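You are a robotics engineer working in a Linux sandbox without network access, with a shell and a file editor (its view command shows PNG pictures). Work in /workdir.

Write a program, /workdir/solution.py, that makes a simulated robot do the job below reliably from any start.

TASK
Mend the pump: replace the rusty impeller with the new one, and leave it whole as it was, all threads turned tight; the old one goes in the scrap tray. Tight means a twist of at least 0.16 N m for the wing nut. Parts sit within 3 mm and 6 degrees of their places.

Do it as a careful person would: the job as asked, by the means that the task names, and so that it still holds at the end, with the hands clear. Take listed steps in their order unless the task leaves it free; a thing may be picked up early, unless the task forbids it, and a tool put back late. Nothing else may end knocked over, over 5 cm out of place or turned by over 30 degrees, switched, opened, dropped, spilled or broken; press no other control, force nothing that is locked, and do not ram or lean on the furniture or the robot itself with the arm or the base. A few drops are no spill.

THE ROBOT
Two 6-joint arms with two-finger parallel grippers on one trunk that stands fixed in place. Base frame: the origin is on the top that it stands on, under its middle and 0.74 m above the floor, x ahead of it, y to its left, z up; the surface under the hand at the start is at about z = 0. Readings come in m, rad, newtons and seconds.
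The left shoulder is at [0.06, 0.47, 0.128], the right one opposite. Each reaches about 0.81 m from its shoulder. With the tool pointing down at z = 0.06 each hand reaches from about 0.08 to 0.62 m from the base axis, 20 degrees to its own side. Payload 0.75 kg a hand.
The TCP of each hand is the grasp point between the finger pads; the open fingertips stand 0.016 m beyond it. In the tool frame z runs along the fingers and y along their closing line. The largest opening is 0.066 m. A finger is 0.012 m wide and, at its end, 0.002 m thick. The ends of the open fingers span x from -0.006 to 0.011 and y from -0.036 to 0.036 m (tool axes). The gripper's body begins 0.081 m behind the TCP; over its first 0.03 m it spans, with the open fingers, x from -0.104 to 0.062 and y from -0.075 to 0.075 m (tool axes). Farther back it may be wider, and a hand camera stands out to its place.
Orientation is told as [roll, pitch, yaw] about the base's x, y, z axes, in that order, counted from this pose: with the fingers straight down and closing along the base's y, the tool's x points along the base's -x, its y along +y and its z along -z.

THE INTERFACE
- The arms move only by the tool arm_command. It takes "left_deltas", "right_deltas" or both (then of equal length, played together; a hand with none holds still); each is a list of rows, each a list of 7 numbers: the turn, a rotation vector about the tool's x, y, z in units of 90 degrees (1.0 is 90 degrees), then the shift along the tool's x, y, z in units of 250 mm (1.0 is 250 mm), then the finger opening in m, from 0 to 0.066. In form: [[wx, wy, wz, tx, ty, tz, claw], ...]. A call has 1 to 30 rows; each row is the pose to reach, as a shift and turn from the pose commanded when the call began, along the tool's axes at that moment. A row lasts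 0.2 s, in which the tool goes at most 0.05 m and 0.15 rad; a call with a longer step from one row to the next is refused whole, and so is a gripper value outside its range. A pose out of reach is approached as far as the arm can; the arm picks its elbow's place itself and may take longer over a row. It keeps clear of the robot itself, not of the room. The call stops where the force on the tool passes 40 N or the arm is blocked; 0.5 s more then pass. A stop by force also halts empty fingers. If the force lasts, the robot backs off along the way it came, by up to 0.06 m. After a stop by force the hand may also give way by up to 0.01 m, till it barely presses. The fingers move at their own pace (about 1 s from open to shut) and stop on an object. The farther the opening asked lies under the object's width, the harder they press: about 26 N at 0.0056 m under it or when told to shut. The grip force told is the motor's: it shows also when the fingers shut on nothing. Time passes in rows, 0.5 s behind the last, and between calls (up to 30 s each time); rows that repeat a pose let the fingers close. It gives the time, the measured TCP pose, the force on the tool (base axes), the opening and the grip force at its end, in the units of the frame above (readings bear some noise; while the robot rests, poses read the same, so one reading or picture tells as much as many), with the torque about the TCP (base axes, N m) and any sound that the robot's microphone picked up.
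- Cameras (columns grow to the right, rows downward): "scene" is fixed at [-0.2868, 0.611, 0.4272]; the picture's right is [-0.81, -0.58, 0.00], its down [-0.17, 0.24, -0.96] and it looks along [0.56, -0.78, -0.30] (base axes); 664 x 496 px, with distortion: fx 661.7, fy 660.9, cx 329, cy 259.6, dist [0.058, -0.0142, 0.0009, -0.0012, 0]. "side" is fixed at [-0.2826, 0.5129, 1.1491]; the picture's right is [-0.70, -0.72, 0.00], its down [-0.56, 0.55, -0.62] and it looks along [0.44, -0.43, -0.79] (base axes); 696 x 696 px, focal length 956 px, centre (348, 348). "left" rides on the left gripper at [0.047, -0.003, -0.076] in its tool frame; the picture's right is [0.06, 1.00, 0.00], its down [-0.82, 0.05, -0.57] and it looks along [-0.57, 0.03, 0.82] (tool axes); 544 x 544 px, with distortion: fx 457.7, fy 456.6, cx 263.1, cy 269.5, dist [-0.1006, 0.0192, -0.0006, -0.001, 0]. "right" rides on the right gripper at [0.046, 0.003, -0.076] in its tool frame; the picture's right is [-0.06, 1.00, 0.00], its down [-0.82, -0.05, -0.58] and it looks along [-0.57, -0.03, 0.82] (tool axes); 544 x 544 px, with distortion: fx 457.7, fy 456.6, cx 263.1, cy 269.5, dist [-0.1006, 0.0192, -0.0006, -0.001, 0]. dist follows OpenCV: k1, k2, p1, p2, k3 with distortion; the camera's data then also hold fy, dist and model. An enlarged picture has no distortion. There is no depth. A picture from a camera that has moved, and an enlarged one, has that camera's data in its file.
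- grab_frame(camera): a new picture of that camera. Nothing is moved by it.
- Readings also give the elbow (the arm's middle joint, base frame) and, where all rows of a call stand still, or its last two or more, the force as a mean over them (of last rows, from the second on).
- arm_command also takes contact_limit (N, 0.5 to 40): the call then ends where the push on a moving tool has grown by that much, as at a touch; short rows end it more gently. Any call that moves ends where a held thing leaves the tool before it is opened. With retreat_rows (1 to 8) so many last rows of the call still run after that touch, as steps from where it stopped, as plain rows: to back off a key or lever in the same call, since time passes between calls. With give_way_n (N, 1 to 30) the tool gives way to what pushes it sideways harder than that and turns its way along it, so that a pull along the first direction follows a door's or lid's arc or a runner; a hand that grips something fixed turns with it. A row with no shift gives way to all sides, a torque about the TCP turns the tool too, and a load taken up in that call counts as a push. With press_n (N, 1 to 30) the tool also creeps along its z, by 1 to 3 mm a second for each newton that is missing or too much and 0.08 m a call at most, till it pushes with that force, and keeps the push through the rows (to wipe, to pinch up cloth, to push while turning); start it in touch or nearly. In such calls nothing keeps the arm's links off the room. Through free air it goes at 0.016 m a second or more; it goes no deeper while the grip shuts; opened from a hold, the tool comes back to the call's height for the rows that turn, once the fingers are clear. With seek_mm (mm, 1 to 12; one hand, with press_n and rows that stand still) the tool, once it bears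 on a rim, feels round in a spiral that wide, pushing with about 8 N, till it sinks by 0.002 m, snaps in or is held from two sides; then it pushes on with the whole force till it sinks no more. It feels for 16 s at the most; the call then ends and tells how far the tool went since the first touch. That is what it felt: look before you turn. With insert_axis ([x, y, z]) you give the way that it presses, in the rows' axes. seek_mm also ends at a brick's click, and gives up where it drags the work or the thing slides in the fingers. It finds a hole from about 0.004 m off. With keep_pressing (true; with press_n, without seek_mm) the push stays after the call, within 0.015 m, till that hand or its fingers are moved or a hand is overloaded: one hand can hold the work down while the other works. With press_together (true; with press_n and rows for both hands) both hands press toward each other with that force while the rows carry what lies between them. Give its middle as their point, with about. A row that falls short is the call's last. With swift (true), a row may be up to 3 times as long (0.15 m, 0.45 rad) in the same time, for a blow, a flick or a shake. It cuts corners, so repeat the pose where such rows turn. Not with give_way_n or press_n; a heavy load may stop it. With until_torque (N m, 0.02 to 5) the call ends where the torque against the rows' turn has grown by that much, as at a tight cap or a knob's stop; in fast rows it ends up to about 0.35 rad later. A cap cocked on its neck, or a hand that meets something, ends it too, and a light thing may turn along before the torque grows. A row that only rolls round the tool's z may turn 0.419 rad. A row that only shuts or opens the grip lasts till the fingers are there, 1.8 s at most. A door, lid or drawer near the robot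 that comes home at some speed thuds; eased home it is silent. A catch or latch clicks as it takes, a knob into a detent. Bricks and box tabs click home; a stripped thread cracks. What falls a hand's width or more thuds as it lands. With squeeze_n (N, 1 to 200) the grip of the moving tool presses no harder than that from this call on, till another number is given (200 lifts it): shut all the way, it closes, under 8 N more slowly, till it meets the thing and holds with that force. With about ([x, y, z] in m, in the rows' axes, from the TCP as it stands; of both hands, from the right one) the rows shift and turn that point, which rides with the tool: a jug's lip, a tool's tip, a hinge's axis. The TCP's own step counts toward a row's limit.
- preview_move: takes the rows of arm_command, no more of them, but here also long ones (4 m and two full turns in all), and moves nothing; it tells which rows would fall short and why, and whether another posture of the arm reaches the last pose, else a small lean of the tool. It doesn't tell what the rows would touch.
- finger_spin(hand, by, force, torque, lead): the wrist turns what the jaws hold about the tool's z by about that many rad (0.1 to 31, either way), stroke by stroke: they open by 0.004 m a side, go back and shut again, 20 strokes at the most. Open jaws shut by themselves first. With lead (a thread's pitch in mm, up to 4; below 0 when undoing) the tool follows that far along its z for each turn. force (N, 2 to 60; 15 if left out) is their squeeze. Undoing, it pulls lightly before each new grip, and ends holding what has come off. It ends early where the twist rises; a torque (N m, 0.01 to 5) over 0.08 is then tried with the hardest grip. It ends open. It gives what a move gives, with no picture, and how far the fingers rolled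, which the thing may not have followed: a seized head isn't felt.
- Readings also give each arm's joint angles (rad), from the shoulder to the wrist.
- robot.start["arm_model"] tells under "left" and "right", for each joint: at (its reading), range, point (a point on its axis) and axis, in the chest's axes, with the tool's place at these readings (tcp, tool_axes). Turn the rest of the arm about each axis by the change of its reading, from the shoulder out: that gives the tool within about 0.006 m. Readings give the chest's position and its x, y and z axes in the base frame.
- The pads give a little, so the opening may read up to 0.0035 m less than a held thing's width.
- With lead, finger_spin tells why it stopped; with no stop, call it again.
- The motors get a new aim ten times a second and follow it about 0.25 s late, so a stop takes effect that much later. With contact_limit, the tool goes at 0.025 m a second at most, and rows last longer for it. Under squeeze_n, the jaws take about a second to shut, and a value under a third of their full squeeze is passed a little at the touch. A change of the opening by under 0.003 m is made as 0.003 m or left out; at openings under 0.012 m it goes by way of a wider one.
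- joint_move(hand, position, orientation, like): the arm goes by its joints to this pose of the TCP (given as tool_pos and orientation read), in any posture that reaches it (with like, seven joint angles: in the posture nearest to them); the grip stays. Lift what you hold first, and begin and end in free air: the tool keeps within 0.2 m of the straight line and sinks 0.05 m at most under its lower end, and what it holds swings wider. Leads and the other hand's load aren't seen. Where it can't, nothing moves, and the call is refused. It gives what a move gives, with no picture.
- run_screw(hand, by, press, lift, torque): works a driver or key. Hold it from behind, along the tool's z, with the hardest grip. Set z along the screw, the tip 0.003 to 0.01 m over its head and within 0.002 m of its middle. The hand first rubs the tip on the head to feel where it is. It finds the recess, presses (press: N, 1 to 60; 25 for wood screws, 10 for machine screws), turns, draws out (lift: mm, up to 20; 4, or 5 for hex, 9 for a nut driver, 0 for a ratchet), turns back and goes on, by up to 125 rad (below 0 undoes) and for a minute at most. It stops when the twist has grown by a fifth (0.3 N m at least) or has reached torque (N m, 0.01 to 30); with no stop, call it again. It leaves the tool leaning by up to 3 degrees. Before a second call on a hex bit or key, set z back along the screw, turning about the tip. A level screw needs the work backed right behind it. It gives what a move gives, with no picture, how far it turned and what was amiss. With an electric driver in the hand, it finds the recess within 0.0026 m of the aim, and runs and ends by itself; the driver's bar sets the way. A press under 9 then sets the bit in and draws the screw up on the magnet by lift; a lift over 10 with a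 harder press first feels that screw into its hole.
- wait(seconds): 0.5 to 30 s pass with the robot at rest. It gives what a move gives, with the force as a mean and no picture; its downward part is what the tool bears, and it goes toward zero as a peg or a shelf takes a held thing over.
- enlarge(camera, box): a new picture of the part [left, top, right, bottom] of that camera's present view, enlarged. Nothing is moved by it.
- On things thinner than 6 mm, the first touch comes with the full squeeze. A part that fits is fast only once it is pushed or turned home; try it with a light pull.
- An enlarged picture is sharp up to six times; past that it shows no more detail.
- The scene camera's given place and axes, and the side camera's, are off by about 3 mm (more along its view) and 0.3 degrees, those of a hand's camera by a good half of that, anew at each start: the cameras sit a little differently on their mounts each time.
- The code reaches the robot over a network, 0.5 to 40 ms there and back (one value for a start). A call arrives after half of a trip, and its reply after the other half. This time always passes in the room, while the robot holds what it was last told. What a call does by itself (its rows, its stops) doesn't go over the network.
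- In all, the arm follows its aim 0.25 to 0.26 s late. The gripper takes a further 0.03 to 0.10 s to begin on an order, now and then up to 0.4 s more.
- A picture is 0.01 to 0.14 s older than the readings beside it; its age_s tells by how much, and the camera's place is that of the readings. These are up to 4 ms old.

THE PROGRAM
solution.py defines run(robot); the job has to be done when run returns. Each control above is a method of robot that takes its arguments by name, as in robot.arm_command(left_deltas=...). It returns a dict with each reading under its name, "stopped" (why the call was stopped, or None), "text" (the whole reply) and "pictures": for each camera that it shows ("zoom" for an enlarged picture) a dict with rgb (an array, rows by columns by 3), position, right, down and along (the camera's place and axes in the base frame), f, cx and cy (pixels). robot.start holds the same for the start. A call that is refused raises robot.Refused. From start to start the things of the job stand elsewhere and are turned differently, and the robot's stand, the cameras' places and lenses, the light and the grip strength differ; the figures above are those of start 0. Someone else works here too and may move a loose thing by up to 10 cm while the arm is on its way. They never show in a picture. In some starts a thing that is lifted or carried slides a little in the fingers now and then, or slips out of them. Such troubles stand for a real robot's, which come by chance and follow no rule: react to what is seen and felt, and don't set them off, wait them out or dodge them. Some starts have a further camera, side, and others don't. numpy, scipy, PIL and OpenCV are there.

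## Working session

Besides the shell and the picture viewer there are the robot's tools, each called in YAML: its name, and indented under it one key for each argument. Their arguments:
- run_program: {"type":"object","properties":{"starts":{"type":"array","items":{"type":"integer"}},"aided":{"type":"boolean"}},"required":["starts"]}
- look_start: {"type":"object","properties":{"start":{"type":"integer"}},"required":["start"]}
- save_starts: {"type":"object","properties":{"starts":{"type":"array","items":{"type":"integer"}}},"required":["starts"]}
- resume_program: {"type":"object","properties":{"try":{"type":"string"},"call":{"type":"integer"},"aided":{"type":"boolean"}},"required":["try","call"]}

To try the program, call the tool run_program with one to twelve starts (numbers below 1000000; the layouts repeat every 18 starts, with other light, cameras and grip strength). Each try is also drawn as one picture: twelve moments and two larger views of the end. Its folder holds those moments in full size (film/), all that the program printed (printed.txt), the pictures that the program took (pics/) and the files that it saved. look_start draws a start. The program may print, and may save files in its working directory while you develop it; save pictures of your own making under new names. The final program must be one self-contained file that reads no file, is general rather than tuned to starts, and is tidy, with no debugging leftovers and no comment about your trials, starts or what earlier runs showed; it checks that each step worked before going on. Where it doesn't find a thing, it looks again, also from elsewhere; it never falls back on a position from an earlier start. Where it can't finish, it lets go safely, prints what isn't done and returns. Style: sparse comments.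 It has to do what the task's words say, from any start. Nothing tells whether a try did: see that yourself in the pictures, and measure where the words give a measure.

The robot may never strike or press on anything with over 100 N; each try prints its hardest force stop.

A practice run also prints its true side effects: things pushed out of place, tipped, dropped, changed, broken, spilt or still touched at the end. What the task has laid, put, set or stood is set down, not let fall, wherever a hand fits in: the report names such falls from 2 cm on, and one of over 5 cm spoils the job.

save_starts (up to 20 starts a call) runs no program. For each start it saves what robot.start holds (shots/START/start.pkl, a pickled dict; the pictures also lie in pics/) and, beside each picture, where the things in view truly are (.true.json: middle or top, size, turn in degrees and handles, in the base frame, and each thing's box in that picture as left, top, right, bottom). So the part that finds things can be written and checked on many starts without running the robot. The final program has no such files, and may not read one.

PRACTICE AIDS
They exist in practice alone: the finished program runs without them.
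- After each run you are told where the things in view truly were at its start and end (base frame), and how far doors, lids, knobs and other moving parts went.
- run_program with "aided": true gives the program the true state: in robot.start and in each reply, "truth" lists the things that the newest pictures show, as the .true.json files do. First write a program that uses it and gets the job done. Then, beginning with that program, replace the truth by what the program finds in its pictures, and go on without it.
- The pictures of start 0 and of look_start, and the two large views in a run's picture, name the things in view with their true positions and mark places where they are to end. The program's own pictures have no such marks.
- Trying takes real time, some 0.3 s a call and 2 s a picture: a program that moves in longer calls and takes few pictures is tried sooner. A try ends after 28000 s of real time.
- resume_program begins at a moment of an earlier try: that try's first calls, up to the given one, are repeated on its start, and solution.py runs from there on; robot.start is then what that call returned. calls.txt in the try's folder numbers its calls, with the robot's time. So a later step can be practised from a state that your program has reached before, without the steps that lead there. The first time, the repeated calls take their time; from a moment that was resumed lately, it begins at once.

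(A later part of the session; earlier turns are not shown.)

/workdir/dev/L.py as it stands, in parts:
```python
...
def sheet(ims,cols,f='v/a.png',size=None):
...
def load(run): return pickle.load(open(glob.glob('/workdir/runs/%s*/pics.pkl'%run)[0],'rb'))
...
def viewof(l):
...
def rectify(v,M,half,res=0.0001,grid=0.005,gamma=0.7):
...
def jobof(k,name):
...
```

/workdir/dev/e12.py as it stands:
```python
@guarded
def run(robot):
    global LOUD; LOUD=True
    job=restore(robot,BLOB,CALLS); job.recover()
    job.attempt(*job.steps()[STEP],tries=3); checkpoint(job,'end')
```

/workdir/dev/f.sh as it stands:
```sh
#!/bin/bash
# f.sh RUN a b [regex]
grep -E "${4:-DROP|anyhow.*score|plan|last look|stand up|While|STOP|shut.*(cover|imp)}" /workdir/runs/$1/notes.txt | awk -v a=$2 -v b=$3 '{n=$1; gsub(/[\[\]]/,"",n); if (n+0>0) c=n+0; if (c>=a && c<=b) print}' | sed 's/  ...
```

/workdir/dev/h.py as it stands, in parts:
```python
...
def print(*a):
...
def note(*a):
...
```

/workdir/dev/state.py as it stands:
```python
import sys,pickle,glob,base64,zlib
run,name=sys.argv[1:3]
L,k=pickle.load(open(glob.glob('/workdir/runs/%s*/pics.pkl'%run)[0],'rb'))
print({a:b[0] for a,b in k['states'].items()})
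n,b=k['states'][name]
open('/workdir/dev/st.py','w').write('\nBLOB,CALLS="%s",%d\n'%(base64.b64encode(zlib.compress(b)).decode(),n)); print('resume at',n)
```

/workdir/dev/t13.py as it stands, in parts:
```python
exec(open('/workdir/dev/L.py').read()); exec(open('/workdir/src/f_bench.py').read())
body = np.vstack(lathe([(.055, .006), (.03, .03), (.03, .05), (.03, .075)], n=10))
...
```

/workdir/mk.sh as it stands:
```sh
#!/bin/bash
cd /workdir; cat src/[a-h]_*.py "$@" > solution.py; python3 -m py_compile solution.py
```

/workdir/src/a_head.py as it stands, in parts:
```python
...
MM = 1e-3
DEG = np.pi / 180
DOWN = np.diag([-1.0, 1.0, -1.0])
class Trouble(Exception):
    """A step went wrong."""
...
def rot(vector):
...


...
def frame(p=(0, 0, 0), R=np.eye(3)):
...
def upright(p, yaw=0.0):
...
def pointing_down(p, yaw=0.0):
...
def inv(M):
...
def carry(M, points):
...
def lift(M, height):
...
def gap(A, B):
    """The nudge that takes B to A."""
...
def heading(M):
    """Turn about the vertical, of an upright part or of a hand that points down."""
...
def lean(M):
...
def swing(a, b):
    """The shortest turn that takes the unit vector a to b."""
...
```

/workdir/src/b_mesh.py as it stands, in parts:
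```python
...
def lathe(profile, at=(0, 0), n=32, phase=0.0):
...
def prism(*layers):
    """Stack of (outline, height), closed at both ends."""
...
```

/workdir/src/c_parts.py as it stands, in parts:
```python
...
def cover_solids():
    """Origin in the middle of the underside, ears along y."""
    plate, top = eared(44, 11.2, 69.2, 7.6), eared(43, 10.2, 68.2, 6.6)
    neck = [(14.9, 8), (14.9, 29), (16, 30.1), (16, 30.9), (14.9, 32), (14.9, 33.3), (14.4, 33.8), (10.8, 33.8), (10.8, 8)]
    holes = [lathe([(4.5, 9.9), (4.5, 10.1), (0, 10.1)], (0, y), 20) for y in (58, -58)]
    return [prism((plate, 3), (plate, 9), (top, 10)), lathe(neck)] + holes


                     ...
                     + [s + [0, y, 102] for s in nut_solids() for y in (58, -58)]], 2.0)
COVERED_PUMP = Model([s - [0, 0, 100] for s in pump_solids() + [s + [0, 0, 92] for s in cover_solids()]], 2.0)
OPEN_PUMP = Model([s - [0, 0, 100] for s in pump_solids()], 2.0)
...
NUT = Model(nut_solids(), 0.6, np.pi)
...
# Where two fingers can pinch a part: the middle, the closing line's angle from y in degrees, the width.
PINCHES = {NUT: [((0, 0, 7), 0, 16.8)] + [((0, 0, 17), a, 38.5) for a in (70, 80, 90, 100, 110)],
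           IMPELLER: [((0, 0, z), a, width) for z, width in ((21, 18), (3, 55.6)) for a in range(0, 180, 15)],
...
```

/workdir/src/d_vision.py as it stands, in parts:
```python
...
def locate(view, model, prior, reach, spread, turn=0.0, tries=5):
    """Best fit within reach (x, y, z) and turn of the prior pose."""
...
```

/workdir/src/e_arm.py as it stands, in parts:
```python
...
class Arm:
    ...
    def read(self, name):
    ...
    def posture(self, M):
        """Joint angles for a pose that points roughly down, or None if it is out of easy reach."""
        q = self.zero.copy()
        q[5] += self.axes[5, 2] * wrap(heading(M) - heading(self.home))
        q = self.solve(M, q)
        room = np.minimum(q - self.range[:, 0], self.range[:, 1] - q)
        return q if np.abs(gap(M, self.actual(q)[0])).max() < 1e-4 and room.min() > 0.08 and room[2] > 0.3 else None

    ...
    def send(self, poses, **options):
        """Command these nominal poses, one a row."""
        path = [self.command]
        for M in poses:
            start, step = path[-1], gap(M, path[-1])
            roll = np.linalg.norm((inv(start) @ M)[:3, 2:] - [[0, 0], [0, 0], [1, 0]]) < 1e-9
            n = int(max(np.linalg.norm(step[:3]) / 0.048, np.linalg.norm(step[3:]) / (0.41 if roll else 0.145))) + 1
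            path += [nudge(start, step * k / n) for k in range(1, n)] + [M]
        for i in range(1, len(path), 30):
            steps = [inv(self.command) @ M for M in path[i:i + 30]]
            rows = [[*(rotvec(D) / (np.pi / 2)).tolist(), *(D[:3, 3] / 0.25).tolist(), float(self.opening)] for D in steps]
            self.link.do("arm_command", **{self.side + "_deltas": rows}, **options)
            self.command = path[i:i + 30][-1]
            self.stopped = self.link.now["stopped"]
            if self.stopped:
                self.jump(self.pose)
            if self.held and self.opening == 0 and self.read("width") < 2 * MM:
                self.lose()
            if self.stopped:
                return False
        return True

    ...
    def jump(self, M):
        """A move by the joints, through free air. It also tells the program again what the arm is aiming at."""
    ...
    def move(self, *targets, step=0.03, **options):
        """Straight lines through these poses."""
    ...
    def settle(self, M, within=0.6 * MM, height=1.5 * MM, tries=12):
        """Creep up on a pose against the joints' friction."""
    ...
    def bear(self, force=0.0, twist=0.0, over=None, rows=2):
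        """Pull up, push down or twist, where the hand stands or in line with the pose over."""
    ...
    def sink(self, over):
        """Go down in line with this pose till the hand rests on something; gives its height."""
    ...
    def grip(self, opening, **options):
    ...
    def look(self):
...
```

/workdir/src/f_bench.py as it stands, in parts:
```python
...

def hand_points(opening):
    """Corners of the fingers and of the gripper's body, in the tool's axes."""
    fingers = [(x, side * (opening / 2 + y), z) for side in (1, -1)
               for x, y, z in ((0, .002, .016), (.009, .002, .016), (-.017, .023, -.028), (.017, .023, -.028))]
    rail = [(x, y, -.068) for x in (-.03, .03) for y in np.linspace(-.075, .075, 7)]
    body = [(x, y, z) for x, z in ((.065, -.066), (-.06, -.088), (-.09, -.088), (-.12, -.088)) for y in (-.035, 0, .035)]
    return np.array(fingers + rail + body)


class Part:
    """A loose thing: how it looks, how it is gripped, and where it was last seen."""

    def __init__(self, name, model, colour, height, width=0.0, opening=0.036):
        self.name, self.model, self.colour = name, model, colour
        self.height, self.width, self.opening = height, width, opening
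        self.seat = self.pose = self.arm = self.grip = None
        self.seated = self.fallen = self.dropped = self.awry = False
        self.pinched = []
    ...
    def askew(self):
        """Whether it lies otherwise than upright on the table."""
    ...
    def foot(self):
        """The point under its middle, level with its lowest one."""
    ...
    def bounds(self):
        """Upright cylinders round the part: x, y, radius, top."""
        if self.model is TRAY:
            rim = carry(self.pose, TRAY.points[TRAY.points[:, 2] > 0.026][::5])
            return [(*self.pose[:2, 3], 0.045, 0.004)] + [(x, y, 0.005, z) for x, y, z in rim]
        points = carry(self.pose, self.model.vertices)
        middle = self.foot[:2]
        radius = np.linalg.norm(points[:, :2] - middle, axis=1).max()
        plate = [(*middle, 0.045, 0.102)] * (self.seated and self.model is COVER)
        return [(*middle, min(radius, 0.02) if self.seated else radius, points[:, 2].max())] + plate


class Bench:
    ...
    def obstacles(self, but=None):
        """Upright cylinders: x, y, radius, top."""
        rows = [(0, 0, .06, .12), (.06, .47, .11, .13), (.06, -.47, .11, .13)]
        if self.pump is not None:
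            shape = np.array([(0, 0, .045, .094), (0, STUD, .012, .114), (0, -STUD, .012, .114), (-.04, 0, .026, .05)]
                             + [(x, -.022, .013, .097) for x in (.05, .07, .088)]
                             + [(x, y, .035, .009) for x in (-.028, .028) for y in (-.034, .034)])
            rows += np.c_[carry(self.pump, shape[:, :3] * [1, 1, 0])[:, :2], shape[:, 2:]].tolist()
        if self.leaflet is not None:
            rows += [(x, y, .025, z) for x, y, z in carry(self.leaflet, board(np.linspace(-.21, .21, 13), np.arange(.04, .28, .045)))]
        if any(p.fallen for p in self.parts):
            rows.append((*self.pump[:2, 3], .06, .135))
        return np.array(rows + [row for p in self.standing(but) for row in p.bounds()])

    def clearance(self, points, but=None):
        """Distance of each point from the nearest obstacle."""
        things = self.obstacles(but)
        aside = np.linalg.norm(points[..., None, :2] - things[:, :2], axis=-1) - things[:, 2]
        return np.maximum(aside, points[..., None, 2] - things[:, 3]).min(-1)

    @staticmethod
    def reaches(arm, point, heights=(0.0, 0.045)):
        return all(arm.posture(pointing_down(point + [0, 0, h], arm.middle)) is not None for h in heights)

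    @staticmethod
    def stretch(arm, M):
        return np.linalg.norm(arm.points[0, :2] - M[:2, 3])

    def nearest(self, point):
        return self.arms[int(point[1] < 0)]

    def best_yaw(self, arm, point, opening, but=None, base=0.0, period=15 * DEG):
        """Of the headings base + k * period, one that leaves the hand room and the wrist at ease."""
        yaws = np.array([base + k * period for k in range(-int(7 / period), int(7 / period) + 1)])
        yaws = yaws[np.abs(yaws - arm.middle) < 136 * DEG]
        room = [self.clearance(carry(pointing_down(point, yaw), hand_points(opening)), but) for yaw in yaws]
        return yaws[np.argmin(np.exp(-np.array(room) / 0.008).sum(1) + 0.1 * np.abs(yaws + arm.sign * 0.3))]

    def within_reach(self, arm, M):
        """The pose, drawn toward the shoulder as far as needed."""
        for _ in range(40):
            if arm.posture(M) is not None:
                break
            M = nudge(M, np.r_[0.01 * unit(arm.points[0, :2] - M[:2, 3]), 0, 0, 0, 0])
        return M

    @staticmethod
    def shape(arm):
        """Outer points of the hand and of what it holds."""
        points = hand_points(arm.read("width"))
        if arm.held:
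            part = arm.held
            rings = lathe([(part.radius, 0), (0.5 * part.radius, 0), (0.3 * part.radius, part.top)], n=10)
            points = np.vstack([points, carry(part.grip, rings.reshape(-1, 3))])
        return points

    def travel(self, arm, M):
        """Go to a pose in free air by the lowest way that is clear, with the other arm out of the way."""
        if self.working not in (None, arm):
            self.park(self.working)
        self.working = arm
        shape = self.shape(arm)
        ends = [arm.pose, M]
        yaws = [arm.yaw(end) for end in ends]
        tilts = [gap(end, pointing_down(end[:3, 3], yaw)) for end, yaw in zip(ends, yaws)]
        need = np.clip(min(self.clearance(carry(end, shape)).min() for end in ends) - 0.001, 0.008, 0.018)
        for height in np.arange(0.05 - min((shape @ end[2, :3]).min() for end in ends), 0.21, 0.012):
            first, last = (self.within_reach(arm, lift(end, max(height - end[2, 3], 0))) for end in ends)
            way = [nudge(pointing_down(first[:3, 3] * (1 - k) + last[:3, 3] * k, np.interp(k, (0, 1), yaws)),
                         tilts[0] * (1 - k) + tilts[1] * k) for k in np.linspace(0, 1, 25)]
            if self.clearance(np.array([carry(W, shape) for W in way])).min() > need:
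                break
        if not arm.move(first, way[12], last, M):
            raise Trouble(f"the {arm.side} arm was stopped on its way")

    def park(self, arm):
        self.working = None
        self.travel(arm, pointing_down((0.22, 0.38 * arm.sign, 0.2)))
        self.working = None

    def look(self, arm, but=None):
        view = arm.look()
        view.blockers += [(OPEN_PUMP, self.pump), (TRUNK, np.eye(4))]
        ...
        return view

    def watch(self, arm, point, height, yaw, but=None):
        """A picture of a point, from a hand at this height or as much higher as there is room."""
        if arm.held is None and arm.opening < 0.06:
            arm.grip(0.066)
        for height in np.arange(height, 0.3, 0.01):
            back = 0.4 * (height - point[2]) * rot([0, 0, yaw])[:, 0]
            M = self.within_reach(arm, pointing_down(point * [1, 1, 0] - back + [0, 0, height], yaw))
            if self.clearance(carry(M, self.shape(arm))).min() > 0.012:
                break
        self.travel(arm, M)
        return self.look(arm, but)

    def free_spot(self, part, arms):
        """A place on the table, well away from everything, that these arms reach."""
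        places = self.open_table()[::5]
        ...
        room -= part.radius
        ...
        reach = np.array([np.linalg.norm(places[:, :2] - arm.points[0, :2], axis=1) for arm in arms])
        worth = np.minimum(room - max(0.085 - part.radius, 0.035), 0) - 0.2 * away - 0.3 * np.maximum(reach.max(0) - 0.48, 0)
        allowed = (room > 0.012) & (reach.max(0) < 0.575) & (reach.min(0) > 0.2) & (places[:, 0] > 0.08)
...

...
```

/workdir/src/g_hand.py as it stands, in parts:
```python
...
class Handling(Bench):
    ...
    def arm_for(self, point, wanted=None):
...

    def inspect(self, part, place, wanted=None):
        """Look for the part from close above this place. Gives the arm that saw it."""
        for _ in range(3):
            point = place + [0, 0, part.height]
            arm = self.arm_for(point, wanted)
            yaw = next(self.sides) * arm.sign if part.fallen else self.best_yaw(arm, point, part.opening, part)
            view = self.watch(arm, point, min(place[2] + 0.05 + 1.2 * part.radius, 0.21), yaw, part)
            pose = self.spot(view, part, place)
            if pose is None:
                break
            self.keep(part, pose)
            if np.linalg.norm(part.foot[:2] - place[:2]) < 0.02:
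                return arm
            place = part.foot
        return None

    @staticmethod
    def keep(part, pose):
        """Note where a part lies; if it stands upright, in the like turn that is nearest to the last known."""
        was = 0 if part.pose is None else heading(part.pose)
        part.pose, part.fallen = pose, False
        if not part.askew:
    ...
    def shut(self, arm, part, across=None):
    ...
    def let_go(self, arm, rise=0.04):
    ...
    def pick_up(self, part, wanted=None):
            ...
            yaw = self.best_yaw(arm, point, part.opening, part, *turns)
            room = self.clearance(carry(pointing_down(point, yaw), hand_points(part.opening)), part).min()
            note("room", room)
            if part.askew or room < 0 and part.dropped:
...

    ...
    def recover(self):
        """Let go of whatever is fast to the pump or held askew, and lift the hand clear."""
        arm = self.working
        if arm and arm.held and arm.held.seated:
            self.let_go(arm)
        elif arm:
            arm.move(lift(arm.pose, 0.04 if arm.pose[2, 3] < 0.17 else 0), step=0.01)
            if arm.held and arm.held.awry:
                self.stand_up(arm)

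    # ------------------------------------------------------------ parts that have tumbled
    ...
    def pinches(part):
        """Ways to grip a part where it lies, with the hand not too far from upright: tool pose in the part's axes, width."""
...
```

```bash
cd /workdir && python3 - <<'EOF'
exec(open('/workdir/dev/L.py').read())
L,k=load('039_start7')
for e in k['log']:
    if e['n'] in (500,505,510):
        P=e['pose']['left']; pts=carry(P,hand_points(.032)); r=np.linalg.norm(pts[:,:2],axis=1); i=np.argsort(r)[:4]
        print(e['n'],e['left_joint angles'],P[:3,2],np.c_[r[i],pts[i,2]].round(3).tolist())
        if e['n']==510: print(e['text'][:900])
L,k=load('039_start2')
for e in k['log']:
    if e['n'] in (366,372,430):
        s=list(e['pose'])[0]; P=e['pose'][s]; print(e['n'],s,P[:3,3],P[:3,2],P[:3,0],e[s+'_joint angles'])
j=jobof(k,'s4'); print(j.leaflet[:3,3],heading(j.leaflet))
ims=[]
for n in (365,404,438,467):
    l=[l for l in L if l['n']==n][0]; v=viewof(l); f=l['fits'][-1][2] if n!=467 else [l2 for l2 in L if l2['n']==465][0]['fits'][-1][2]
    ims.append(rectify(v,f,0.05,0.0002,0.01,1.0))
sheet(ims,4,size=400)
EOF
for s in 0 1 3 4 5; do dev/f.sh 039_start$s 0 2000 'DROP|anyhow.*score|plan|stand up|missed' | grep -v -E 'tilt [0-3] z (1|2)[0-9]$' | sed -E 's/share [0-9.]+ \[[^]]*\]//' | cut -c1-110; done
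```

```text
500 [1.407, 0.178, 0.0, 1.883, 0.377, 0.871, -1.129] [-0.246 -0.243 -0.938] [[0.017, 0.208], [0.02, 0.209], [0.037, 0.198], [0.038, 0.198]]
505 [1.429, 0.246, 0.0, 1.894, 0.401, 0.798, -1.154] [-0.252 -0.237 -0.938] [[0.017, 0.18], [0.02, 0.18], [0.027, 0.169], [0.029, 0.169]]
510 [1.431, 0.26, 0.0, 1.908, 0.408, 0.782, -1.161] [-0.255 -0.226 -0.94 ] [[0.018, 0.17], [0.019, 0.171], [0.028, 0.16], [0.028, 0.16]]
time_s: 682.5
left_tool_pos: [0.0641, 0.0387, 0.0475]
left_orientation: [-0.002, -0.367, -2.327]
left_contact_force: [0.1, -2.0, 1.9]
left_torque: [0.06, 0.0, 0.04]
left_width: 0.032
left_grip_force: 0.0
left_joint angles: [1.431, 0.26, 0.0, 1.908, 0.408, 0.782, -1.161]
left_elbow: [0.079, 0.337, 0.4029]
right_tool_pos: [0.2236, -0.3732, 0.204]
right_orientation: [0.049, 0.014, -0.028]
right_contact_force: [-1.2, 0.7, -0.3]
right_torque: [0.02, -0.01, -0.01]
right_width: 0.0476
right_grip_force: 0.0
right_joint angles: [0.483, -0.572, 0.0, 2.173, 0.051, 1.529, 0.51]
right_elbow: [-0.039, -0.522, 0.4129]
left joints allow a turn about the tool's z of: [1.222, -0.524]
chest position: [0.0002, -0.0, 0.1279]
chest axes: [[1.0, 0.0, 0.0], [0.0, 1.0, 0.0], [0.0, 0.0, 1.0]]
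366 right [ 0.353 -0.109  0.093] [-0.635  0.397 -0.663] [-0.177 -0.91  -0.375] [0.593, 0.642, 0.0, 1.295, 0.726, 1.655, -1.155]
372 left [ 0.347 -0.066  0.125] [-0.509 -0.596 -0.621] [-0.437  0.801 -0.41 ] [0.836, 0.906, 0.0, 0.719, 0.892, 1.435, -0.538]
430 right [ 0.075 -0.247  0.033] [ 0.702  0.29  -0.651] [-0.432 -0.552 -0.713] [2.22, 0.003, 0.0, 2.655, -1.028, 1.089, 2.161]
[ 0.378 -0.05   0.   ] -0.20000000000000007
[391] DROP rusty impeller [ -3.2 7.8 157.8]
[401] anyhow rusty impeller score 0.34  | mid [0.3 0.8 0.2] lean 5 tilt 6 z 110
[403] anyhow rusty impeller score 0.27  | mid [ 0.5 -0.2 0.7] lean 6 tilt 6 z 110
[405] anyhow rusty impeller score 0.27  | mid [ 0.5 -0.4 -0. ] lean 5 tilt 6 z 110
[405] plan 0.7348 left 0.0180 [ 0.1 -0.1 -1. ] 0.0000
[423] stand up rusty impeller [-1.2 0.9 -0.5 0.4 0.2 0.1] 0.5035
[466] DROP new impeller [-43.8 -47.7 150.7]
[536] DROP cover [ 44. -59.8 163.5]
[609] DROP left wing nut [ -0.5 58.8 135.3]
[137] DROP left wing nut [ 0.3 55.3 156. ]
[151] anyhow left wing nut score 0.29  | mid [-20.2 221.6 -80.6] lean 63 tilt 0 z 113
[156] anyhow left wing nut score 0.38  | mid [-0.4 -1.7 -0.2] lean 91 tilt 90 z 8
[156] plan 4.4266 right 0.0385 [ 0.3 0. -0.9] 58.0000
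[186] stand up left wing nut [-0.9 -0.3 -7.5 -0.3 1.3 -0.7] 57.7632
[191] anyhow left wing nut score 0.38  | mid [-0.4 1.6 1.6] lean 90 tilt 90 z 8
[191] plan 0.9715 right 0.0385 [-0.1 -0.3 -0.9] 18.0000
[218] stand up left wing nut [-1.5 -0.2 -0.3 -0.3 1.4 -0.8] 18.3999
[360] DROP cover [ 34.1 -45.6 161.2]
[366] anyhow cover score 0.55 
[368] anyhow cover score 0.54 
[368] plan 5.6002 right 0.0224 [ 0.6 0.4 -0.6] 78.0000
[401] stand up cover [ 11.4 -7.5 -115.3 -0.7 -4.1 2.2] 77.7864
[515] DROP rusty impeller [-39.5 9.4 137.3]
[527] plan 1.2267 right 0.0180 [-0.2 0.1 -1. ] 2.0000
[552] plan 1.2916 right 0.0180 [-0.5 -0.4 -0.8] 0.0000
[570] stand up rusty impeller [ 2.2 2.7 -0.1 0.4 -0.4 0. ] 0.7936
[130] DROP left wing nut [-39.2 46.9 147. ]
[138] plan 0.9597 left 0.0385 [ 0.1 -0.1 -1. ] 2.0000
[155] stand up left wing nut [ 0.2 2.6 0.6 0.8 -0.3 -0.8] 1.7768
[449] DROP new impeller [ 8.5 -30.5 151.5]
[455] anyhow new impeller score 0.42  | mid [ 0.6 -0.1 -1.5] lean 20 tilt 21 z 111
[457] anyhow new impeller score 0.50  | mid [ 0.2 0.3 -1. ] lean 21 tilt 21 z 111
[457] plan 0.8244 right 0.0180 [ 0. -0. -1.] 0.0000
[475] stand up new impeller [-1.9 -2.3 0.8 -0.5 0.8 -0.1] 0.7302
[492] DROP new impeller [ 95.7 -132.9 108.8]
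[513] DROP new impeller [ 40.3 -56. 151.2]
[282] DROP rusty impeller [-25.2 -3.2 141.4]
[293] anyhow rusty impeller score 0.39  | mid [-0.7 -0.2 0.6] lean 6 tilt 6 z 110
[295] anyhow rusty impeller score 0.34  | mid [-0.6 -0.1 0.6] lean 6 tilt 6 z 110
[297] anyhow rusty impeller score 0.34  | mid [-0.8 0.1 0.6] lean 6 tilt 6 z 110
[297] plan 0.6604 right 0.0180 [-0. -0.1 -1. ] 2.0000
[313] stand up rusty impeller [ 1.2 -1.7 0.8 -0.7 -0.2 0.2] 1.8353
[382] DROP new impeller [-78.5 -92.8 150.7]
[484] DROP left wing nut [-147.5 61.7 90.9]
[490] anyhow left wing nut score 0.34  | mid [ 0.7 0.2 -0. ] lean 90 tilt 90 z 8
[492] anyhow left wing nut score 0.35  | mid [ 1.1 -0.2 0.6] lean 90 tilt 90 z 8
[492] plan 1.2257 left 0.0385 [ 0.4 -0.5 -0.8] 10.0000
[514] stand up left wing nut [ 2.2 2.9 2.1 0.6 -2.2 -1.8] 10.5696
[659] DROP right wing nut [ 1.6 -60.7 140.3]
[665] anyhow right wing nut score 0.32  | mid [ 70.3 -51.3 21.9] lean 46 tilt 0 z 113
[255] DROP cover [-78.8 -48.8 160.6]
[267] anyhow cover score 0.53  | mid [ 2.4 -1.2 -3. ] lean 179 tilt 180 z 17
[271] anyhow cover score 0.34  | mid [ 0.4 -1.1 19.3] lean 2 tilt 180 z 17
[271] plan 0.6306 left 0.0310 [ 0. 0. -1.] 0.0000
While trying to take off the cover: the fingers missed the cover
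[285] anyhow cover score 0.50  | mid [ 1.8 -1.6 -3. ] lean 180 tilt 180 z 17
[285] plan 6.0044 left 0.0224 [-0.5 -0.6 -0.6] 78.0000
[307] stand up cover [15. 6.9 -7.4 0.6 -4.3 -0.3] 78.9849
[517] DROP new impeller [-12.5 -53.1 151.3]
```

View /workdir/v/a.png

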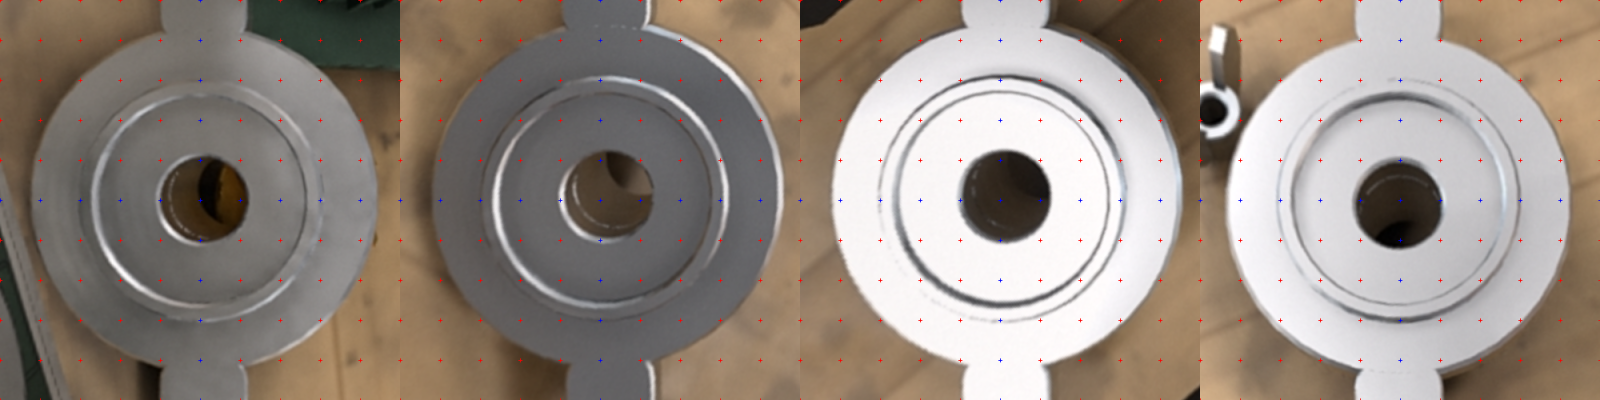

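```bash
cd /workdir && cat > dev/ed.py <<'EOF'
def edit(p,*pairs):
    p='/workdir/'+p; s=open(p).read()
    for a,b in pairs:
        assert s.count(a)==1,(p,a,s.count(a))
        s=s.replace(a,b)
    open(p,'w').write(s)
def between(p,a,b,new):
    p='/workdir/'+p; s=open(p).read(); assert s.count(a)==1,(a,s.count(a)); i=s.index(a); j=len(s) if b is None else s.index(b,i)
    open(p,'w').write(s[:i]+new+s[j:])
EOF
python3 - <<'EOF'
exec(open('/workdir/dev/ed.py').read())
edit('src/c_parts.py',
('''    return [prism((plate, 3), (plate, 9), (top, 10)), lathe(neck)] + holes
''','''    underside = [lathe([(26.8, 3.2), (26.8, 0), (30.3, 0), (30.3, 3.2)]), lathe([(10.8, 3.1), (10.8, 2.9), (0, 2.9)])]
    return [prism((plate, 3), (plate, 9), (top, 10)), lathe(neck)] + holes + underside
'''),
('for s in cover_solids()]], 2.0)','for s in cover_solids()[:4]]], 2.0)'),
('''PINCHES = {NUT: [((0, 0, 7), 0, 16.8)] + [((0, 0, 17), a, 38.5) for a in (70, 80, 90, 100, 110)],''',
 '''PINCHES = {NUT: [((0, 0, 7), 0, 16.8)] + [((0, 0, 17), a, 38.5) for a in range(70, 111, 10)] + [((x, 0, 18), 0, 3.6) for x in (15, -15)],'''))
edit('src/e_arm.py',
('''room.min() > 0.08 and room[2] > 0.3 else None''','''room.min() > 0.08 and min(room[2], q[4]) > 0.3 else None'''),
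('self.read("width") < 2 * MM','self.read("width") < 1.2 * MM'))
between('src/f_bench.py','def hand_points','class Part','''def finger_points(opening):
    """Points on the outside of the fingers, in the tool's axes."""
    layers = ((0, .009, .002, .016), (-.007, .011, .01, 0), (-.017, .017, .023, -.028))
    return np.array([(x, side * (opening / 2 + y), z) for side in (1, -1) for *across, y, z in layers for x in across])


GRIPPER = np.array([(x, y, -.068) for x in (-.03, .03) for y in np.linspace(-.075, .075, 7)]
                   + [(x, y, z) for x, z in ((.065, -.066), (-.06, -.088), (-.09, -.088), (-.12, -.088)) for y in (-.035, 0, .035)]
                   + [(x, y, z) for x in (-.035, .035) for y in (-.035, .035) for z in (-.14, -.21)])


def hand_points(opening):
    return np.vstack([finger_points(opening), GRIPPER])


''')
edit('src/f_bench.py',
('''TRAY.points[:, 2] > 0.026][::5])''','''TRAY.points[:, 2] > 0.026][::2])'''),
('(x, y, 0.005, z) for x, y, z in rim','(x, y, 0.002, z) for x, y, z in rim'),
('rows = [(0, 0, .06, .12), ','rows = [(0, 0, .06, .12), (0, 0, .03, 1), '),
('''        if not arm.move(first, way[12], last, M):
''','''        if not arm.move(first, way[12], last, M) or np.linalg.norm(gap(M, arm.pose)[:3]) > 0.025:
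'''),
('''            raise Trouble(f"the {arm.side} arm was stopped on its way")
''','''            raise Trouble(f"the {arm.side} arm was stopped on its way")
        note("arrived", gap(M, arm.pose)) if np.linalg.norm(gap(M, arm.pose)[:3]) > 0.011 else None
'''),
('''        """A picture of a point, from a hand at this height or as much higher as there is room."""''',
 '''        """A picture of a point, from a hand at this height and heading or as near to them as there is room."""'''),
('''        for height in np.arange(height, 0.3, 0.01):
            back = 0.4 * (height - point[2]) * rot([0, 0, yaw])[:, 0]
            M = self.within_reach(arm, pointing_down(point * [1, 1, 0] - back + [0, 0, height], yaw))
            if self.clearance(carry(M, self.shape(arm))).min() > 0.012:
                break
        self.travel(arm, M)
        return self.look(arm, but)
''','''        stands = itertools.product(np.arange(height, 0.3, 0.01), yaw + np.arange(-6, 7) * 0.5)
        for z, turn in sorted(stands, key=lambda stand: stand[0] + 0.07 * abs(stand[1] - yaw)):
            back = 0.4 * (z - point[2]) * rot([0, 0, turn])[:, 0]
            if abs(turn - arm.middle) < 140 * DEG:
                M = self.within_reach(arm, pointing_down(point * [1, 1, 0] - back + [0, 0, z], turn))
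                if self.clearance(carry(M, self.shape(arm))).min() > 0.012:
                    self.travel(arm, M)
                    break
        return self.look(arm, but)
'''),
('def free_spot(self, part, arms):','def free_spot(self, part, arms, space=0.085):'),
('max(0.085 - part.radius, 0.035)','max(space - part.radius, 0.035)'),
('''    @staticmethod
    def reaches(''','''    def room(self, part, M, opening, width):
        """Clearance of the fingers while they close on a part, and of the gripper's body."""
        fingers = np.array([finger_points(w) for w in np.linspace(opening, width, 4)])
        return self.clearance(carry(M, fingers), part).min(0), self.clearance(carry(M, GRIPPER), part)

    @staticmethod
    def reaches('''))
between('src/g_hand.py','    def inspect(','    @staticmethod\n    def keep','''    def inspect(self, part, place, wanted=None):
        """Look for the part from close above this place; from two sides if it lies askew. Gives the arm that saw it."""
        before = part.pose, part.fallen
        for again in range(4):
            point = place + [0, 0, part.height]
            arm = self.arm_for(point, wanted)
            yaw = next(self.sides) * arm.sign if part.dropped else self.best_yaw(arm, point, part.opening, part)
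            view = self.watch(arm, point, min(place[2] + 0.05 + 1.2 * part.radius, 0.21), yaw, part)
            pose = self.spot(view, part, place)
            if pose is None:
                break
            self.keep(part, pose)
            off = np.linalg.norm(part.foot[:2] - place[:2])
            if (again and off < 0.006) if part.askew else off < 0.02:
                return arm
            place = part.foot
        if part.fallen or before[1]:
            part.pose, part.fallen = before
        return None

''')
edit('src/g_hand.py',
('''            room = self.clearance(carry(pointing_down(point, yaw), hand_points(part.opening)), part).min()
''','''            room = np.hstack(self.room(part, pointing_down(point, yaw), part.opening, part.width)).min()
'''),
('''        """Let go of whatever is fast to the pump or held askew, and lift the hand clear."""
        arm = self.working
        if arm and arm.held and arm.held.seated:
            self.let_go(arm)
        elif arm:
            arm.move(lift(arm.pose, 0.04 if arm.pose[2, 3] < 0.17 else 0), step=0.01)
            if arm.held and arm.held.awry:
                self.stand_up(arm)
''','''        """Let go of whatever is fast to the pump or held awry, and lift the hand clear."""
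        arm = self.working
        if arm and arm.held and arm.held.seated:
            self.let_go(arm)
        elif arm:
            arm.move(lift(arm.pose, np.clip(0.2 - arm.pose[2, 3], 0, 0.04)), step=0.01)
            arm.jump(arm.pose)
            if arm.held and arm.held.awry:
                self.stand_up(arm)
'''),
('        if part.fallen or before[1]:\n','        if before[1]:\n'))
between('src/g_hand.py','    @staticmethod\n    def uprights',None,'''    @staticmethod
    def uprights(part, grip):
        """Which ways may be up, in the tool's axes, when the part is set down from this grip, and how it then leans; least first."""
        ups = np.vstack([lathe([(np.sin(a), -np.cos(a))], n=int(36 * np.sin(a)) + 1)[0] for a in np.arange(0, 86, 5) * DEG])
        table = (carry(grip, part.model.vertices[::3]) @ ups.T).min(0)
        ups = ups[((GRIPPER @ ups.T).min(0) > table + 0.008) & ((finger_points(0.05) @ ups.T).min(0) > table)]
        leans = np.arccos(np.clip(ups @ grip[:3, 2], -1, 1))
        return ups[np.argsort(leans)], np.sort(leans)

    def plan_pinch(self, part):
        """The arm, grip, width and opening that leave the hand room and let it stand the part up best."""
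        plans = []
        for hold, width in self.pinches(part):
            goal, leans = part.pose @ hold, self.uprights(part, inv(hold))[1]
            tried = sum(np.exp(-np.linalg.norm(gap(goal, M) / ([0.03] * 3 + [0.3] * 3))) for M in part.pinched)
            for slack, risk in ((0.014, 0), (0.008, 0.5)):
                opening = np.clip(width + slack, 0.013, 0.066)
                fingers, body = self.room(part, goal, opening, width)
                ahead = self.clearance(carry(goal @ frame((0, 0, -0.04)), GRIPPER), part)
                low = [carry(goal, points)[:, 2].min() for points in (finger_points(opening), GRIPPER)]
                if len(leans) and low[0] > -0.001 and min(low[1], body.min(), ahead.min()) > 0.006 and fingers.min() > -0.008:
                    cost = 4 * max(leans[0] - 0.3, 0) + lean(goal @ frame(R=DOWN)) + 3 * tried + risk + 0.5 * (width < 0.005)
                    cost += 0.3 * np.exp(-np.r_[fingers, body - 0.006] / 0.003).sum()
                    plans += [(cost + self.stretch(arm, goal) + 0.2 * abs(arm.yaw(goal) - arm.middle), arm, hold, width, opening)
                              for arm in self.arms]
        for cost, arm, hold, width, opening in sorted(plans, key=lambda plan: plan[0])[:400]:
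            if all(arm.posture(lift(part.pose @ hold @ frame((0, 0, -back)), rise)) is not None for back, rise in ((0, 0), (.04, .02))):
                note("plan", cost, arm.side, width, opening, (part.pose @ hold)[:3, 2] * MM, self.uprights(part, inv(hold))[1][0] / DEG)
                return arm, hold, width, opening
        raise Trouble(f"the {part.name} lies where no hand gets hold of it")

    def set_right(self, part):
        """Take a part that lies askew or hemmed in, with the hand tilted as needed, and stand it up in a free place."""
        arm, hold, width, opening = self.plan_pinch(part)
        goal = part.pose @ hold
        part.pinched.append(goal)
        self.travel(arm, goal @ frame((0, 0, -0.04)))
        arm.grip(opening)
        arm.settle(goal @ frame((0, 0, -0.03)), 1.2 * MM, 3 * MM, tries=4)
        fit = locate(self.look(arm, part), part.model, part.pose, (.006, .006, .005), [.005] * 3 + [.06] * 3, 0.1)
        note("last look", part.name, fit, part.pose)
        part.pose, part.fallen = fit.pose, True
        if fit.score < 0.8 * part.model.plain:
            raise Trouble(f"the {part.name} does not lie as it seemed to")
        goal[:3, 3] = carry(fit.pose, hold[:3, 3])
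        arm.move(goal, step=0.008)
        arm.settle(goal, 0.8 * MM, 1 * MM, tries=6)
        if carry(goal, finger_points(width))[:, 2].min() < 0.004:
            arm.sink(goal)
            arm.bear(over=goal)
        self.shut(arm, part, width)
        part.fallen, part.awry = False, True
        arm.move(lift(arm.pose, 0.03), step=0.005)
        self.stand_up(arm)

    def stand_pose(self, arm, spot):
        """A pose of the hand in which the held part touches the table at this spot, as nearly upright as can be."""
        part = arm.held
        for up in self.uprights(part, part.grip)[0][::2]:
            for yaw in sorted(np.arange(-120, 121, 20) * DEG, key=abs):
                M = upright((0, 0, 0), arm.middle + yaw) @ frame(R=swing(DOWN @ up, [0, 0, 1]) @ DOWN)
                points = carry(M @ part.grip, part.model.vertices)
                M[:3, 3] = spot - [*points.mean(0)[:2], points[:, 2].min()]
                way = [M, lift(M, 0.05), M @ frame((0, 0, -0.045))]
                if self.clearance(np.array([carry(W, hand_points(0.066)) for W in way])).min() > 0.015:
                    if all(arm.posture(W) is not None for W in way):
                        return M
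        self.shunned.append(spot)
        raise Trouble(f"no room to stand the {part.name} up")

    def stand_up(self, arm):
        """Set down a part that is held awry; it settles the rest of the way by itself."""
        part, spot = arm.held, self.free_spot(arm.held, [arm], 0.15)
        goal = self.stand_pose(arm, spot)
        self.travel(arm, lift(goal, 0.02))
        arm.move(goal, step=0.006)
        arm.settle(goal, 3 * MM, 1.5 * MM, tries=3)
        note("stand up", part.name, gap(arm.pose, goal), lean(goal @ part.grip) / DEG, goal[:3, 2] * MM)
        part.pose, part.awry, part.arm, arm.held = upright(spot), False, None, None
        arm.grip(0.066)
        arm.move(arm.pose @ frame((0, 0, -0.045)), step=0.008)
        part.fallen = True
''')
EOF
python3 dev/state.py 039_start2 t360 2>&1 | head -1; python3 dev/state.py 039_start6 s2 | head -1;  python3 dev/state.py 039_start7 s2 | head -1
```

```text
{'s0': 31, 's1': 33, 's2': 36, 't142': 142, 's3': 196, 't298': 298, 's4': 347, 't359': 359, 't367': 367, 't373': 373, 't479': 479}
{'s0': 31, 's1': 33, 's2': 36, 't133': 133, 't155': 155, 't169': 169, 't187': 187}
{'s0': 31, 's1': 33, 's2': 36, 't135': 135, 't203': 203, 's3': 248, 's4': 366, 's5': 387, 't477': 477, 't513': 513, 't543': 543, 't575': 575}
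```

```bash
cd /workdir && sed -i 's/global LOUD; LOUD=True/pass/; s/tries=3/tries=5/' dev/e12.py && cat > dev/rs.sh <<'EOF'
#!/bin/bash
cd /workdir; python3 dev/state.py $1 $2 | tail -1; echo "STEP=$3" >> dev/st.py; ./mk.sh dev/h.py dev/st.py dev/e12.py
EOF
chmod +x dev/rs.sh; dev/rs.sh 039_start2 t359 5
```

```text
resume at 359
```

resume_program:
  try: "039_start2"
  call: 359
  aided: true

```text
start 2: the program ran to its end; ended at 633 s after 40 calls; force stops 0; side effects: none; picture: runs/040_start2/film.png
truly, at the start (base frame, m): new impeller middle [0.282, -0.158, 0.014], turned 107.0 degrees; pump cover middle [0.26, -0.053, 0.109], turned -90.0 degrees; wing nut middle [0.26, 0.005, 0.113], turned -90.0 degrees; wing nut middle [0.26, -0.111, 0.113], turned -90.0 degrees; rusty impeller middle [0.26, -0.053, 0.094], turned -90.0 degrees; scrap top [0.171, 0.138, 0.004], turned -105.0 degrees; scrap tray middle [0.171, 0.138, 0.014], turned -105.0 degrees; pump leaflet middle [0.477, -0.063, 0.133], turned -101.0 degrees
truly, at the end (base frame, m): new impeller middle [0.28, -0.159, 0.014], turned 106.0 degrees; pump cover middle [0.316, -0.155, 0.022], turned -88.0 degrees; wing nut middle [0.113, -0.095, 0.011], turned 45.0 degrees; wing nut middle [0.239, -0.269, 0.011], turned 134.0 degrees; rusty impeller middle [0.26, -0.053, 0.094], turned -90.0 degrees; scrap top [0.171, 0.138, 0.004], turned -105.0 degrees; pump leaflet middle [0.478, -0.063, 0.133], turned -101.0 degrees; scrap tray middle [0.171, 0.138, 0.014], turned -105.0 degrees; tool battery middle [0.28, 0.74, 0.168], turned -90.0 degrees
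While trying to take off the cover: the cover lies where no hand gets hold of it
While trying to take off the cover: the cover lies where no hand gets hold of it
While trying to take off the cover: the cover lies where no hand gets hold of it
While trying to take off the cover: the cover lies where no hand gets hold of it
While trying to take off the cover: the cover lies where no hand gets hold of it
```

```bash
cd /workdir && dev/f.sh 040_start2 0 2000 'anyhow.*score|plan|last look|stand up|While|STOP|shut|room|arrived'; dev/rs.sh 039_start6 t133 3
```

```text
[365] anyhow cover score 0.43 share 0.99 [ -7.8 6.8 36.8 5.1 -140.2 -8. ] | mid [-0.6 0.1 1.7] lean 140 tilt 139 z 22
[367] anyhow cover score 0.45 share 1.00 [ 11.9 -1.6 34.4 5.3 -140.1 -8.4] | mid [ 0.5 -0.1 0.9] lean 140 tilt 139 z 22
[367] room 0.0106
While trying to take off the cover: the cover lies where no hand gets hold of it
[371] anyhow cover score 0.31 share 1.00 [ 10.6 -2.2 32.7 21.4 -139.3 -13.5] | mid [ 0.4 -1. -1.8] lean 140 tilt 139 z 22
[373] anyhow cover score 0.30 share 1.00 [ 11.3 -0.5 34.2 8.1 -138.9 -10.7] | mid [ 0.7 0.1 -2.5] lean 139 tilt 139 z 22
[373] room 0.0102
While trying to take off the cover: the cover lies where no hand gets hold of it
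[377] anyhow cover score 0.45 share 1.00 [ 10.4 -1.7 39.5 5.1 -140.1 -8.3] | mid [ 0.3 -0.2 0.8] lean 140 tilt 139 z 22
[379] anyhow cover score 0.36 share 0.91 [ 31.3 -13. 39.1 -2.7 -123.6 -11.5] | mid [ 17.8 -10.4 8.3] lean 123 tilt 139 z 22
[381] anyhow cover score 0.41 share 0.92 [ -6.8 8.5 36.4 5.3 -140.1 -7.9] | mid [ 0.2 -0.7 -0.7] lean 140 tilt 139 z 22
[383] anyhow cover score 0.45 share 1.00 [ 10.8 -0.8 36.7 5.2 -140. -8.3] | mid [ 0.2 -0.1 0.8] lean 140 tilt 139 z 22
[383] room 0.0109
While trying to take off the cover: the cover lies where no hand gets hold of it
[387] anyhow cover score 0.32 share 1.00 [ 11.2 -1.7 33.8 21.3 -139.5 -13.4] | mid [ 0.6 -0.6 -0.9] lean 140 tilt 139 z 22
[389] anyhow cover score 0.42 share 1.00 [ 10.6 -0.9 35.6 5.4 -140.3 -8.2] | mid [ 0.5 -0.2 -0.5] lean 140 tilt 139 z 22
[389] room 0.0106
While trying to take off the cover: the cover lies where no hand gets hold of it
[393] anyhow cover score 0.46 share 1.00 [ 10.9 -1.2 36.6 5.2 -140.1 -8.3] | mid [ 0.6 -0.1 1. ] lean 140 tilt 139 z 22
[395] anyhow cover score 0.33 share 0.99 [ 30.8 -11.8 38.3 -21.2 -118.7 -1.6] | mid [17.1 -9. 8.4] lean 121 tilt 139 z 22
[397] anyhow cover score 0.41 share 0.92 [ -6. 7.5 38.1 5.2 -140.2 -7.9] | mid [ 0.3 -0.3 -0.4] lean 140 tilt 139 z 22
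[399] anyhow cover score 0.46 share 1.00 [ 11. -1. 36.6 5.3 -140. -8.4] | mid [0.5 0.1 1. ] lean 140 tilt 139 z 22
[399] room 0.0105
While trying to take off the cover: the cover lies where no hand gets hold of it
resume at 133
```

resume_program:
  try: "039_start6"
  call: 133
  aided: true

```text
start 6: the program ran to its end; ended at 271 s after 51 calls; force stops 0; side effects: none; picture: runs/041_start6/film.png
truly, at the start (base frame, m): new impeller middle [0.426, -0.166, 0.014], turned 174.0 degrees; pump cover middle [0.26, 0.047, 0.109], turned -90.0 degrees; wing nut middle [0.26, 0.105, 0.113], turned -90.0 degrees; wing nut middle [0.26, -0.011, 0.113], turned -90.0 degrees; rusty impeller middle [0.26, 0.047, 0.094], turned -90.0 degrees; scrap top [0.261, 0.18, 0.004], turned 156.0 degrees; scrap tray middle [0.261, 0.18, 0.014], turned 156.0 degrees; pump leaflet middle [0.48, 0.173, 0.133], turned -81.0 degrees
truly, at the end (base frame, m): new impeller middle [0.426, -0.166, 0.014], turned 174.0 degrees; pump cover middle [0.26, 0.047, 0.109], turned -90.0 degrees; wing nut middle [0.116, 0.223, 0.011], turned 75.0 degrees; wing nut middle [0.26, -0.011, 0.113], turned -90.0 degrees; rusty impeller middle [0.26, 0.047, 0.094], turned -90.0 degrees; scrap top [0.257, 0.178, 0.004], turned 157.0 degrees; scrap tray middle [0.257, 0.178, 0.014], turned 157.0 degrees; pump leaflet middle [0.48, 0.173, 0.133], turned -81.0 degrees
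```

```bash
cd /workdir && dev/f.sh 041_start6 0 2000 'anyhow.*score|plan|last look|stand up|While|STOP|shut|room|arrived'; dev/rs.sh 039_start7 t477 6
```

```text
[145] anyhow left wing nut score 0.47 share 1.01 [-5.6 0.4 3.7 0.2 -0.7 70.4] | mid [-0.9 -0.1 -0.2] lean 1 tilt 0 z 15
[145] room -0.0003
[145] plan 1.5286 left 0.0385 0.0525 [ 0.2 -0.1 -1. ] 4.4290
[150] last look left wing nut score 0.38 share 1.00 [-0.3 0.4 0.4 0.2 0.2 0.2] | true [-1.2 0.1 0.6 0.2 0.2 0.7] tilt 0
[158] shut left wing nut 0.0370
[161] stand up left wing nut [-1. -1.8 0.8 0.3 0.1 0.3] 4.2562 [ 0.2 -0.1 -1. ]
[165] anyhow left wing nut score 0.43 share 1.00 [ -1.9 0. 1.2 -0.2 0.5 -121. ] | mid [-2.1 -2.4 1.3] lean 0 tilt 0 z 11
[165] room 0.0456
[168] last look left wing nut score 0.44 share 1.00 [ 0.4 0.8 0.4 0. 0. -0.4] | true [-1.5 -1.7 1.1 0. 0. -0.3] tilt 0
[175] shut left wing nut 0.0156
resume at 477
```

resume_program:
  try: "039_start7"
  call: 477
  aided: true

```text
start 7: the program ran to its end; ended at 759 s after 75 calls; force stops 0; side effects: none; picture: runs/042_start7/film.png
truly, at the start (base frame, m): new impeller middle [0.264, -0.212, 0.014], turned -18.0 degrees; pump cover middle [0.26, 0.047, 0.109], turned -90.0 degrees; wing nut middle [0.26, 0.105, 0.113], turned -90.0 degrees; wing nut middle [0.26, -0.011, 0.113], turned -90.0 degrees; rusty impeller middle [0.26, 0.047, 0.094], turned -90.0 degrees; scrap top [0.168, 0.194, 0.004], turned -55.0 degrees; scrap tray middle [0.168, 0.194, 0.014], turned -55.0 degrees; pump leaflet middle [0.565, 0.125, 0.133], turned -90.0 degrees
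truly, at the end (base frame, m): new impeller middle [0.264, -0.212, 0.014], turned -18.0 degrees; pump cover middle [0.282, 0.307, 0.017], turned -90.0 degrees; wing nut middle [0.22, -0.105, 0.011], turned 105.0 degrees; wing nut middle [0.346, -0.097, 0.011], turned -90.0 degrees; rusty impeller middle [0.168, 0.194, 0.018], turned -168.0 degrees; scrap top [0.167, 0.196, 0.004], turned -56.0 degrees; scrap tray middle [0.167, 0.196, 0.014], turned -56.0 degrees; pump leaflet middle [0.565, 0.125, 0.133], turned -90.0 degrees
While trying to put the rusty impeller in the scrap tray: the left arm was stopped on its way
```

```bash
cd /workdir && dev/f.sh 042_start7 0 2000 'anyhow.*score|plan|last look|stand up|While|STOP|shut|room|arrived'
```

```text
[495] anyhow rusty impeller score 0.32 share 0.95 [-22.8 -0.1 -0.6 -0.6 0.6 -17.3] | mid [ 0.6 0.7 -0.6] lean 1 tilt 0 z 14
[497] anyhow rusty impeller score 0.36 share 0.91 [-0.6 -0.4 -1.1 -0.3 -0.3 42.3] | mid [-0.3 0.2 -1.6] lean 0 tilt 0 z 14
While trying to put the rusty impeller in the scrap tray: the left arm was stopped on its way
[504] anyhow rusty impeller score 0.35 share 0.92 [ 0.4 -0.4 -1. -0.1 -0.5 -17.2] | mid [-0.1 0.2 -1.5] lean 1 tilt 0 z 14
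[506] anyhow rusty impeller score 0.35 share 0.92 [ 0.4 -0.4 -1. -0.3 0.1 42.8] | mid [ 0.2 0.2 -1.5] lean 0 tilt 0 z 14
[506] room -0.0141
[506] plan 1.4694 left 0.0180 0.0320 [-0.5 -0.4 -0.8] 0.0000
[512] last look rusty impeller score 0.28 share 0.94 [ 1.6 0.4 0.2 0.4 -0.9 0.8] | true [ 1.7 1. -0.3 1.3 0.6 1.7] tilt 0
[518] shut rusty impeller 0.0168
[524] stand up rusty impeller [ 2.2 0.5 1.8 -0.1 -0.6 0.2] 0.9783 [ 0.5 -0.5 -0.8]
[528] anyhow rusty impeller score 0.30 share 1.00 [ 2.2 0.4 0.9 -0.5 -0.1 133. ] | mid [-0.6 0.1 0.9] lean 0 tilt 0 z 14
[528] room 0.0682
[531] last look rusty impeller score 0.28 share 0.95 [-0.4 0.3 0.5 -0. 0. -0.6] | true [-0.9 0.5 1.3 0. 0. -1.1] tilt 0
[536] shut rusty impeller 0.0172
```

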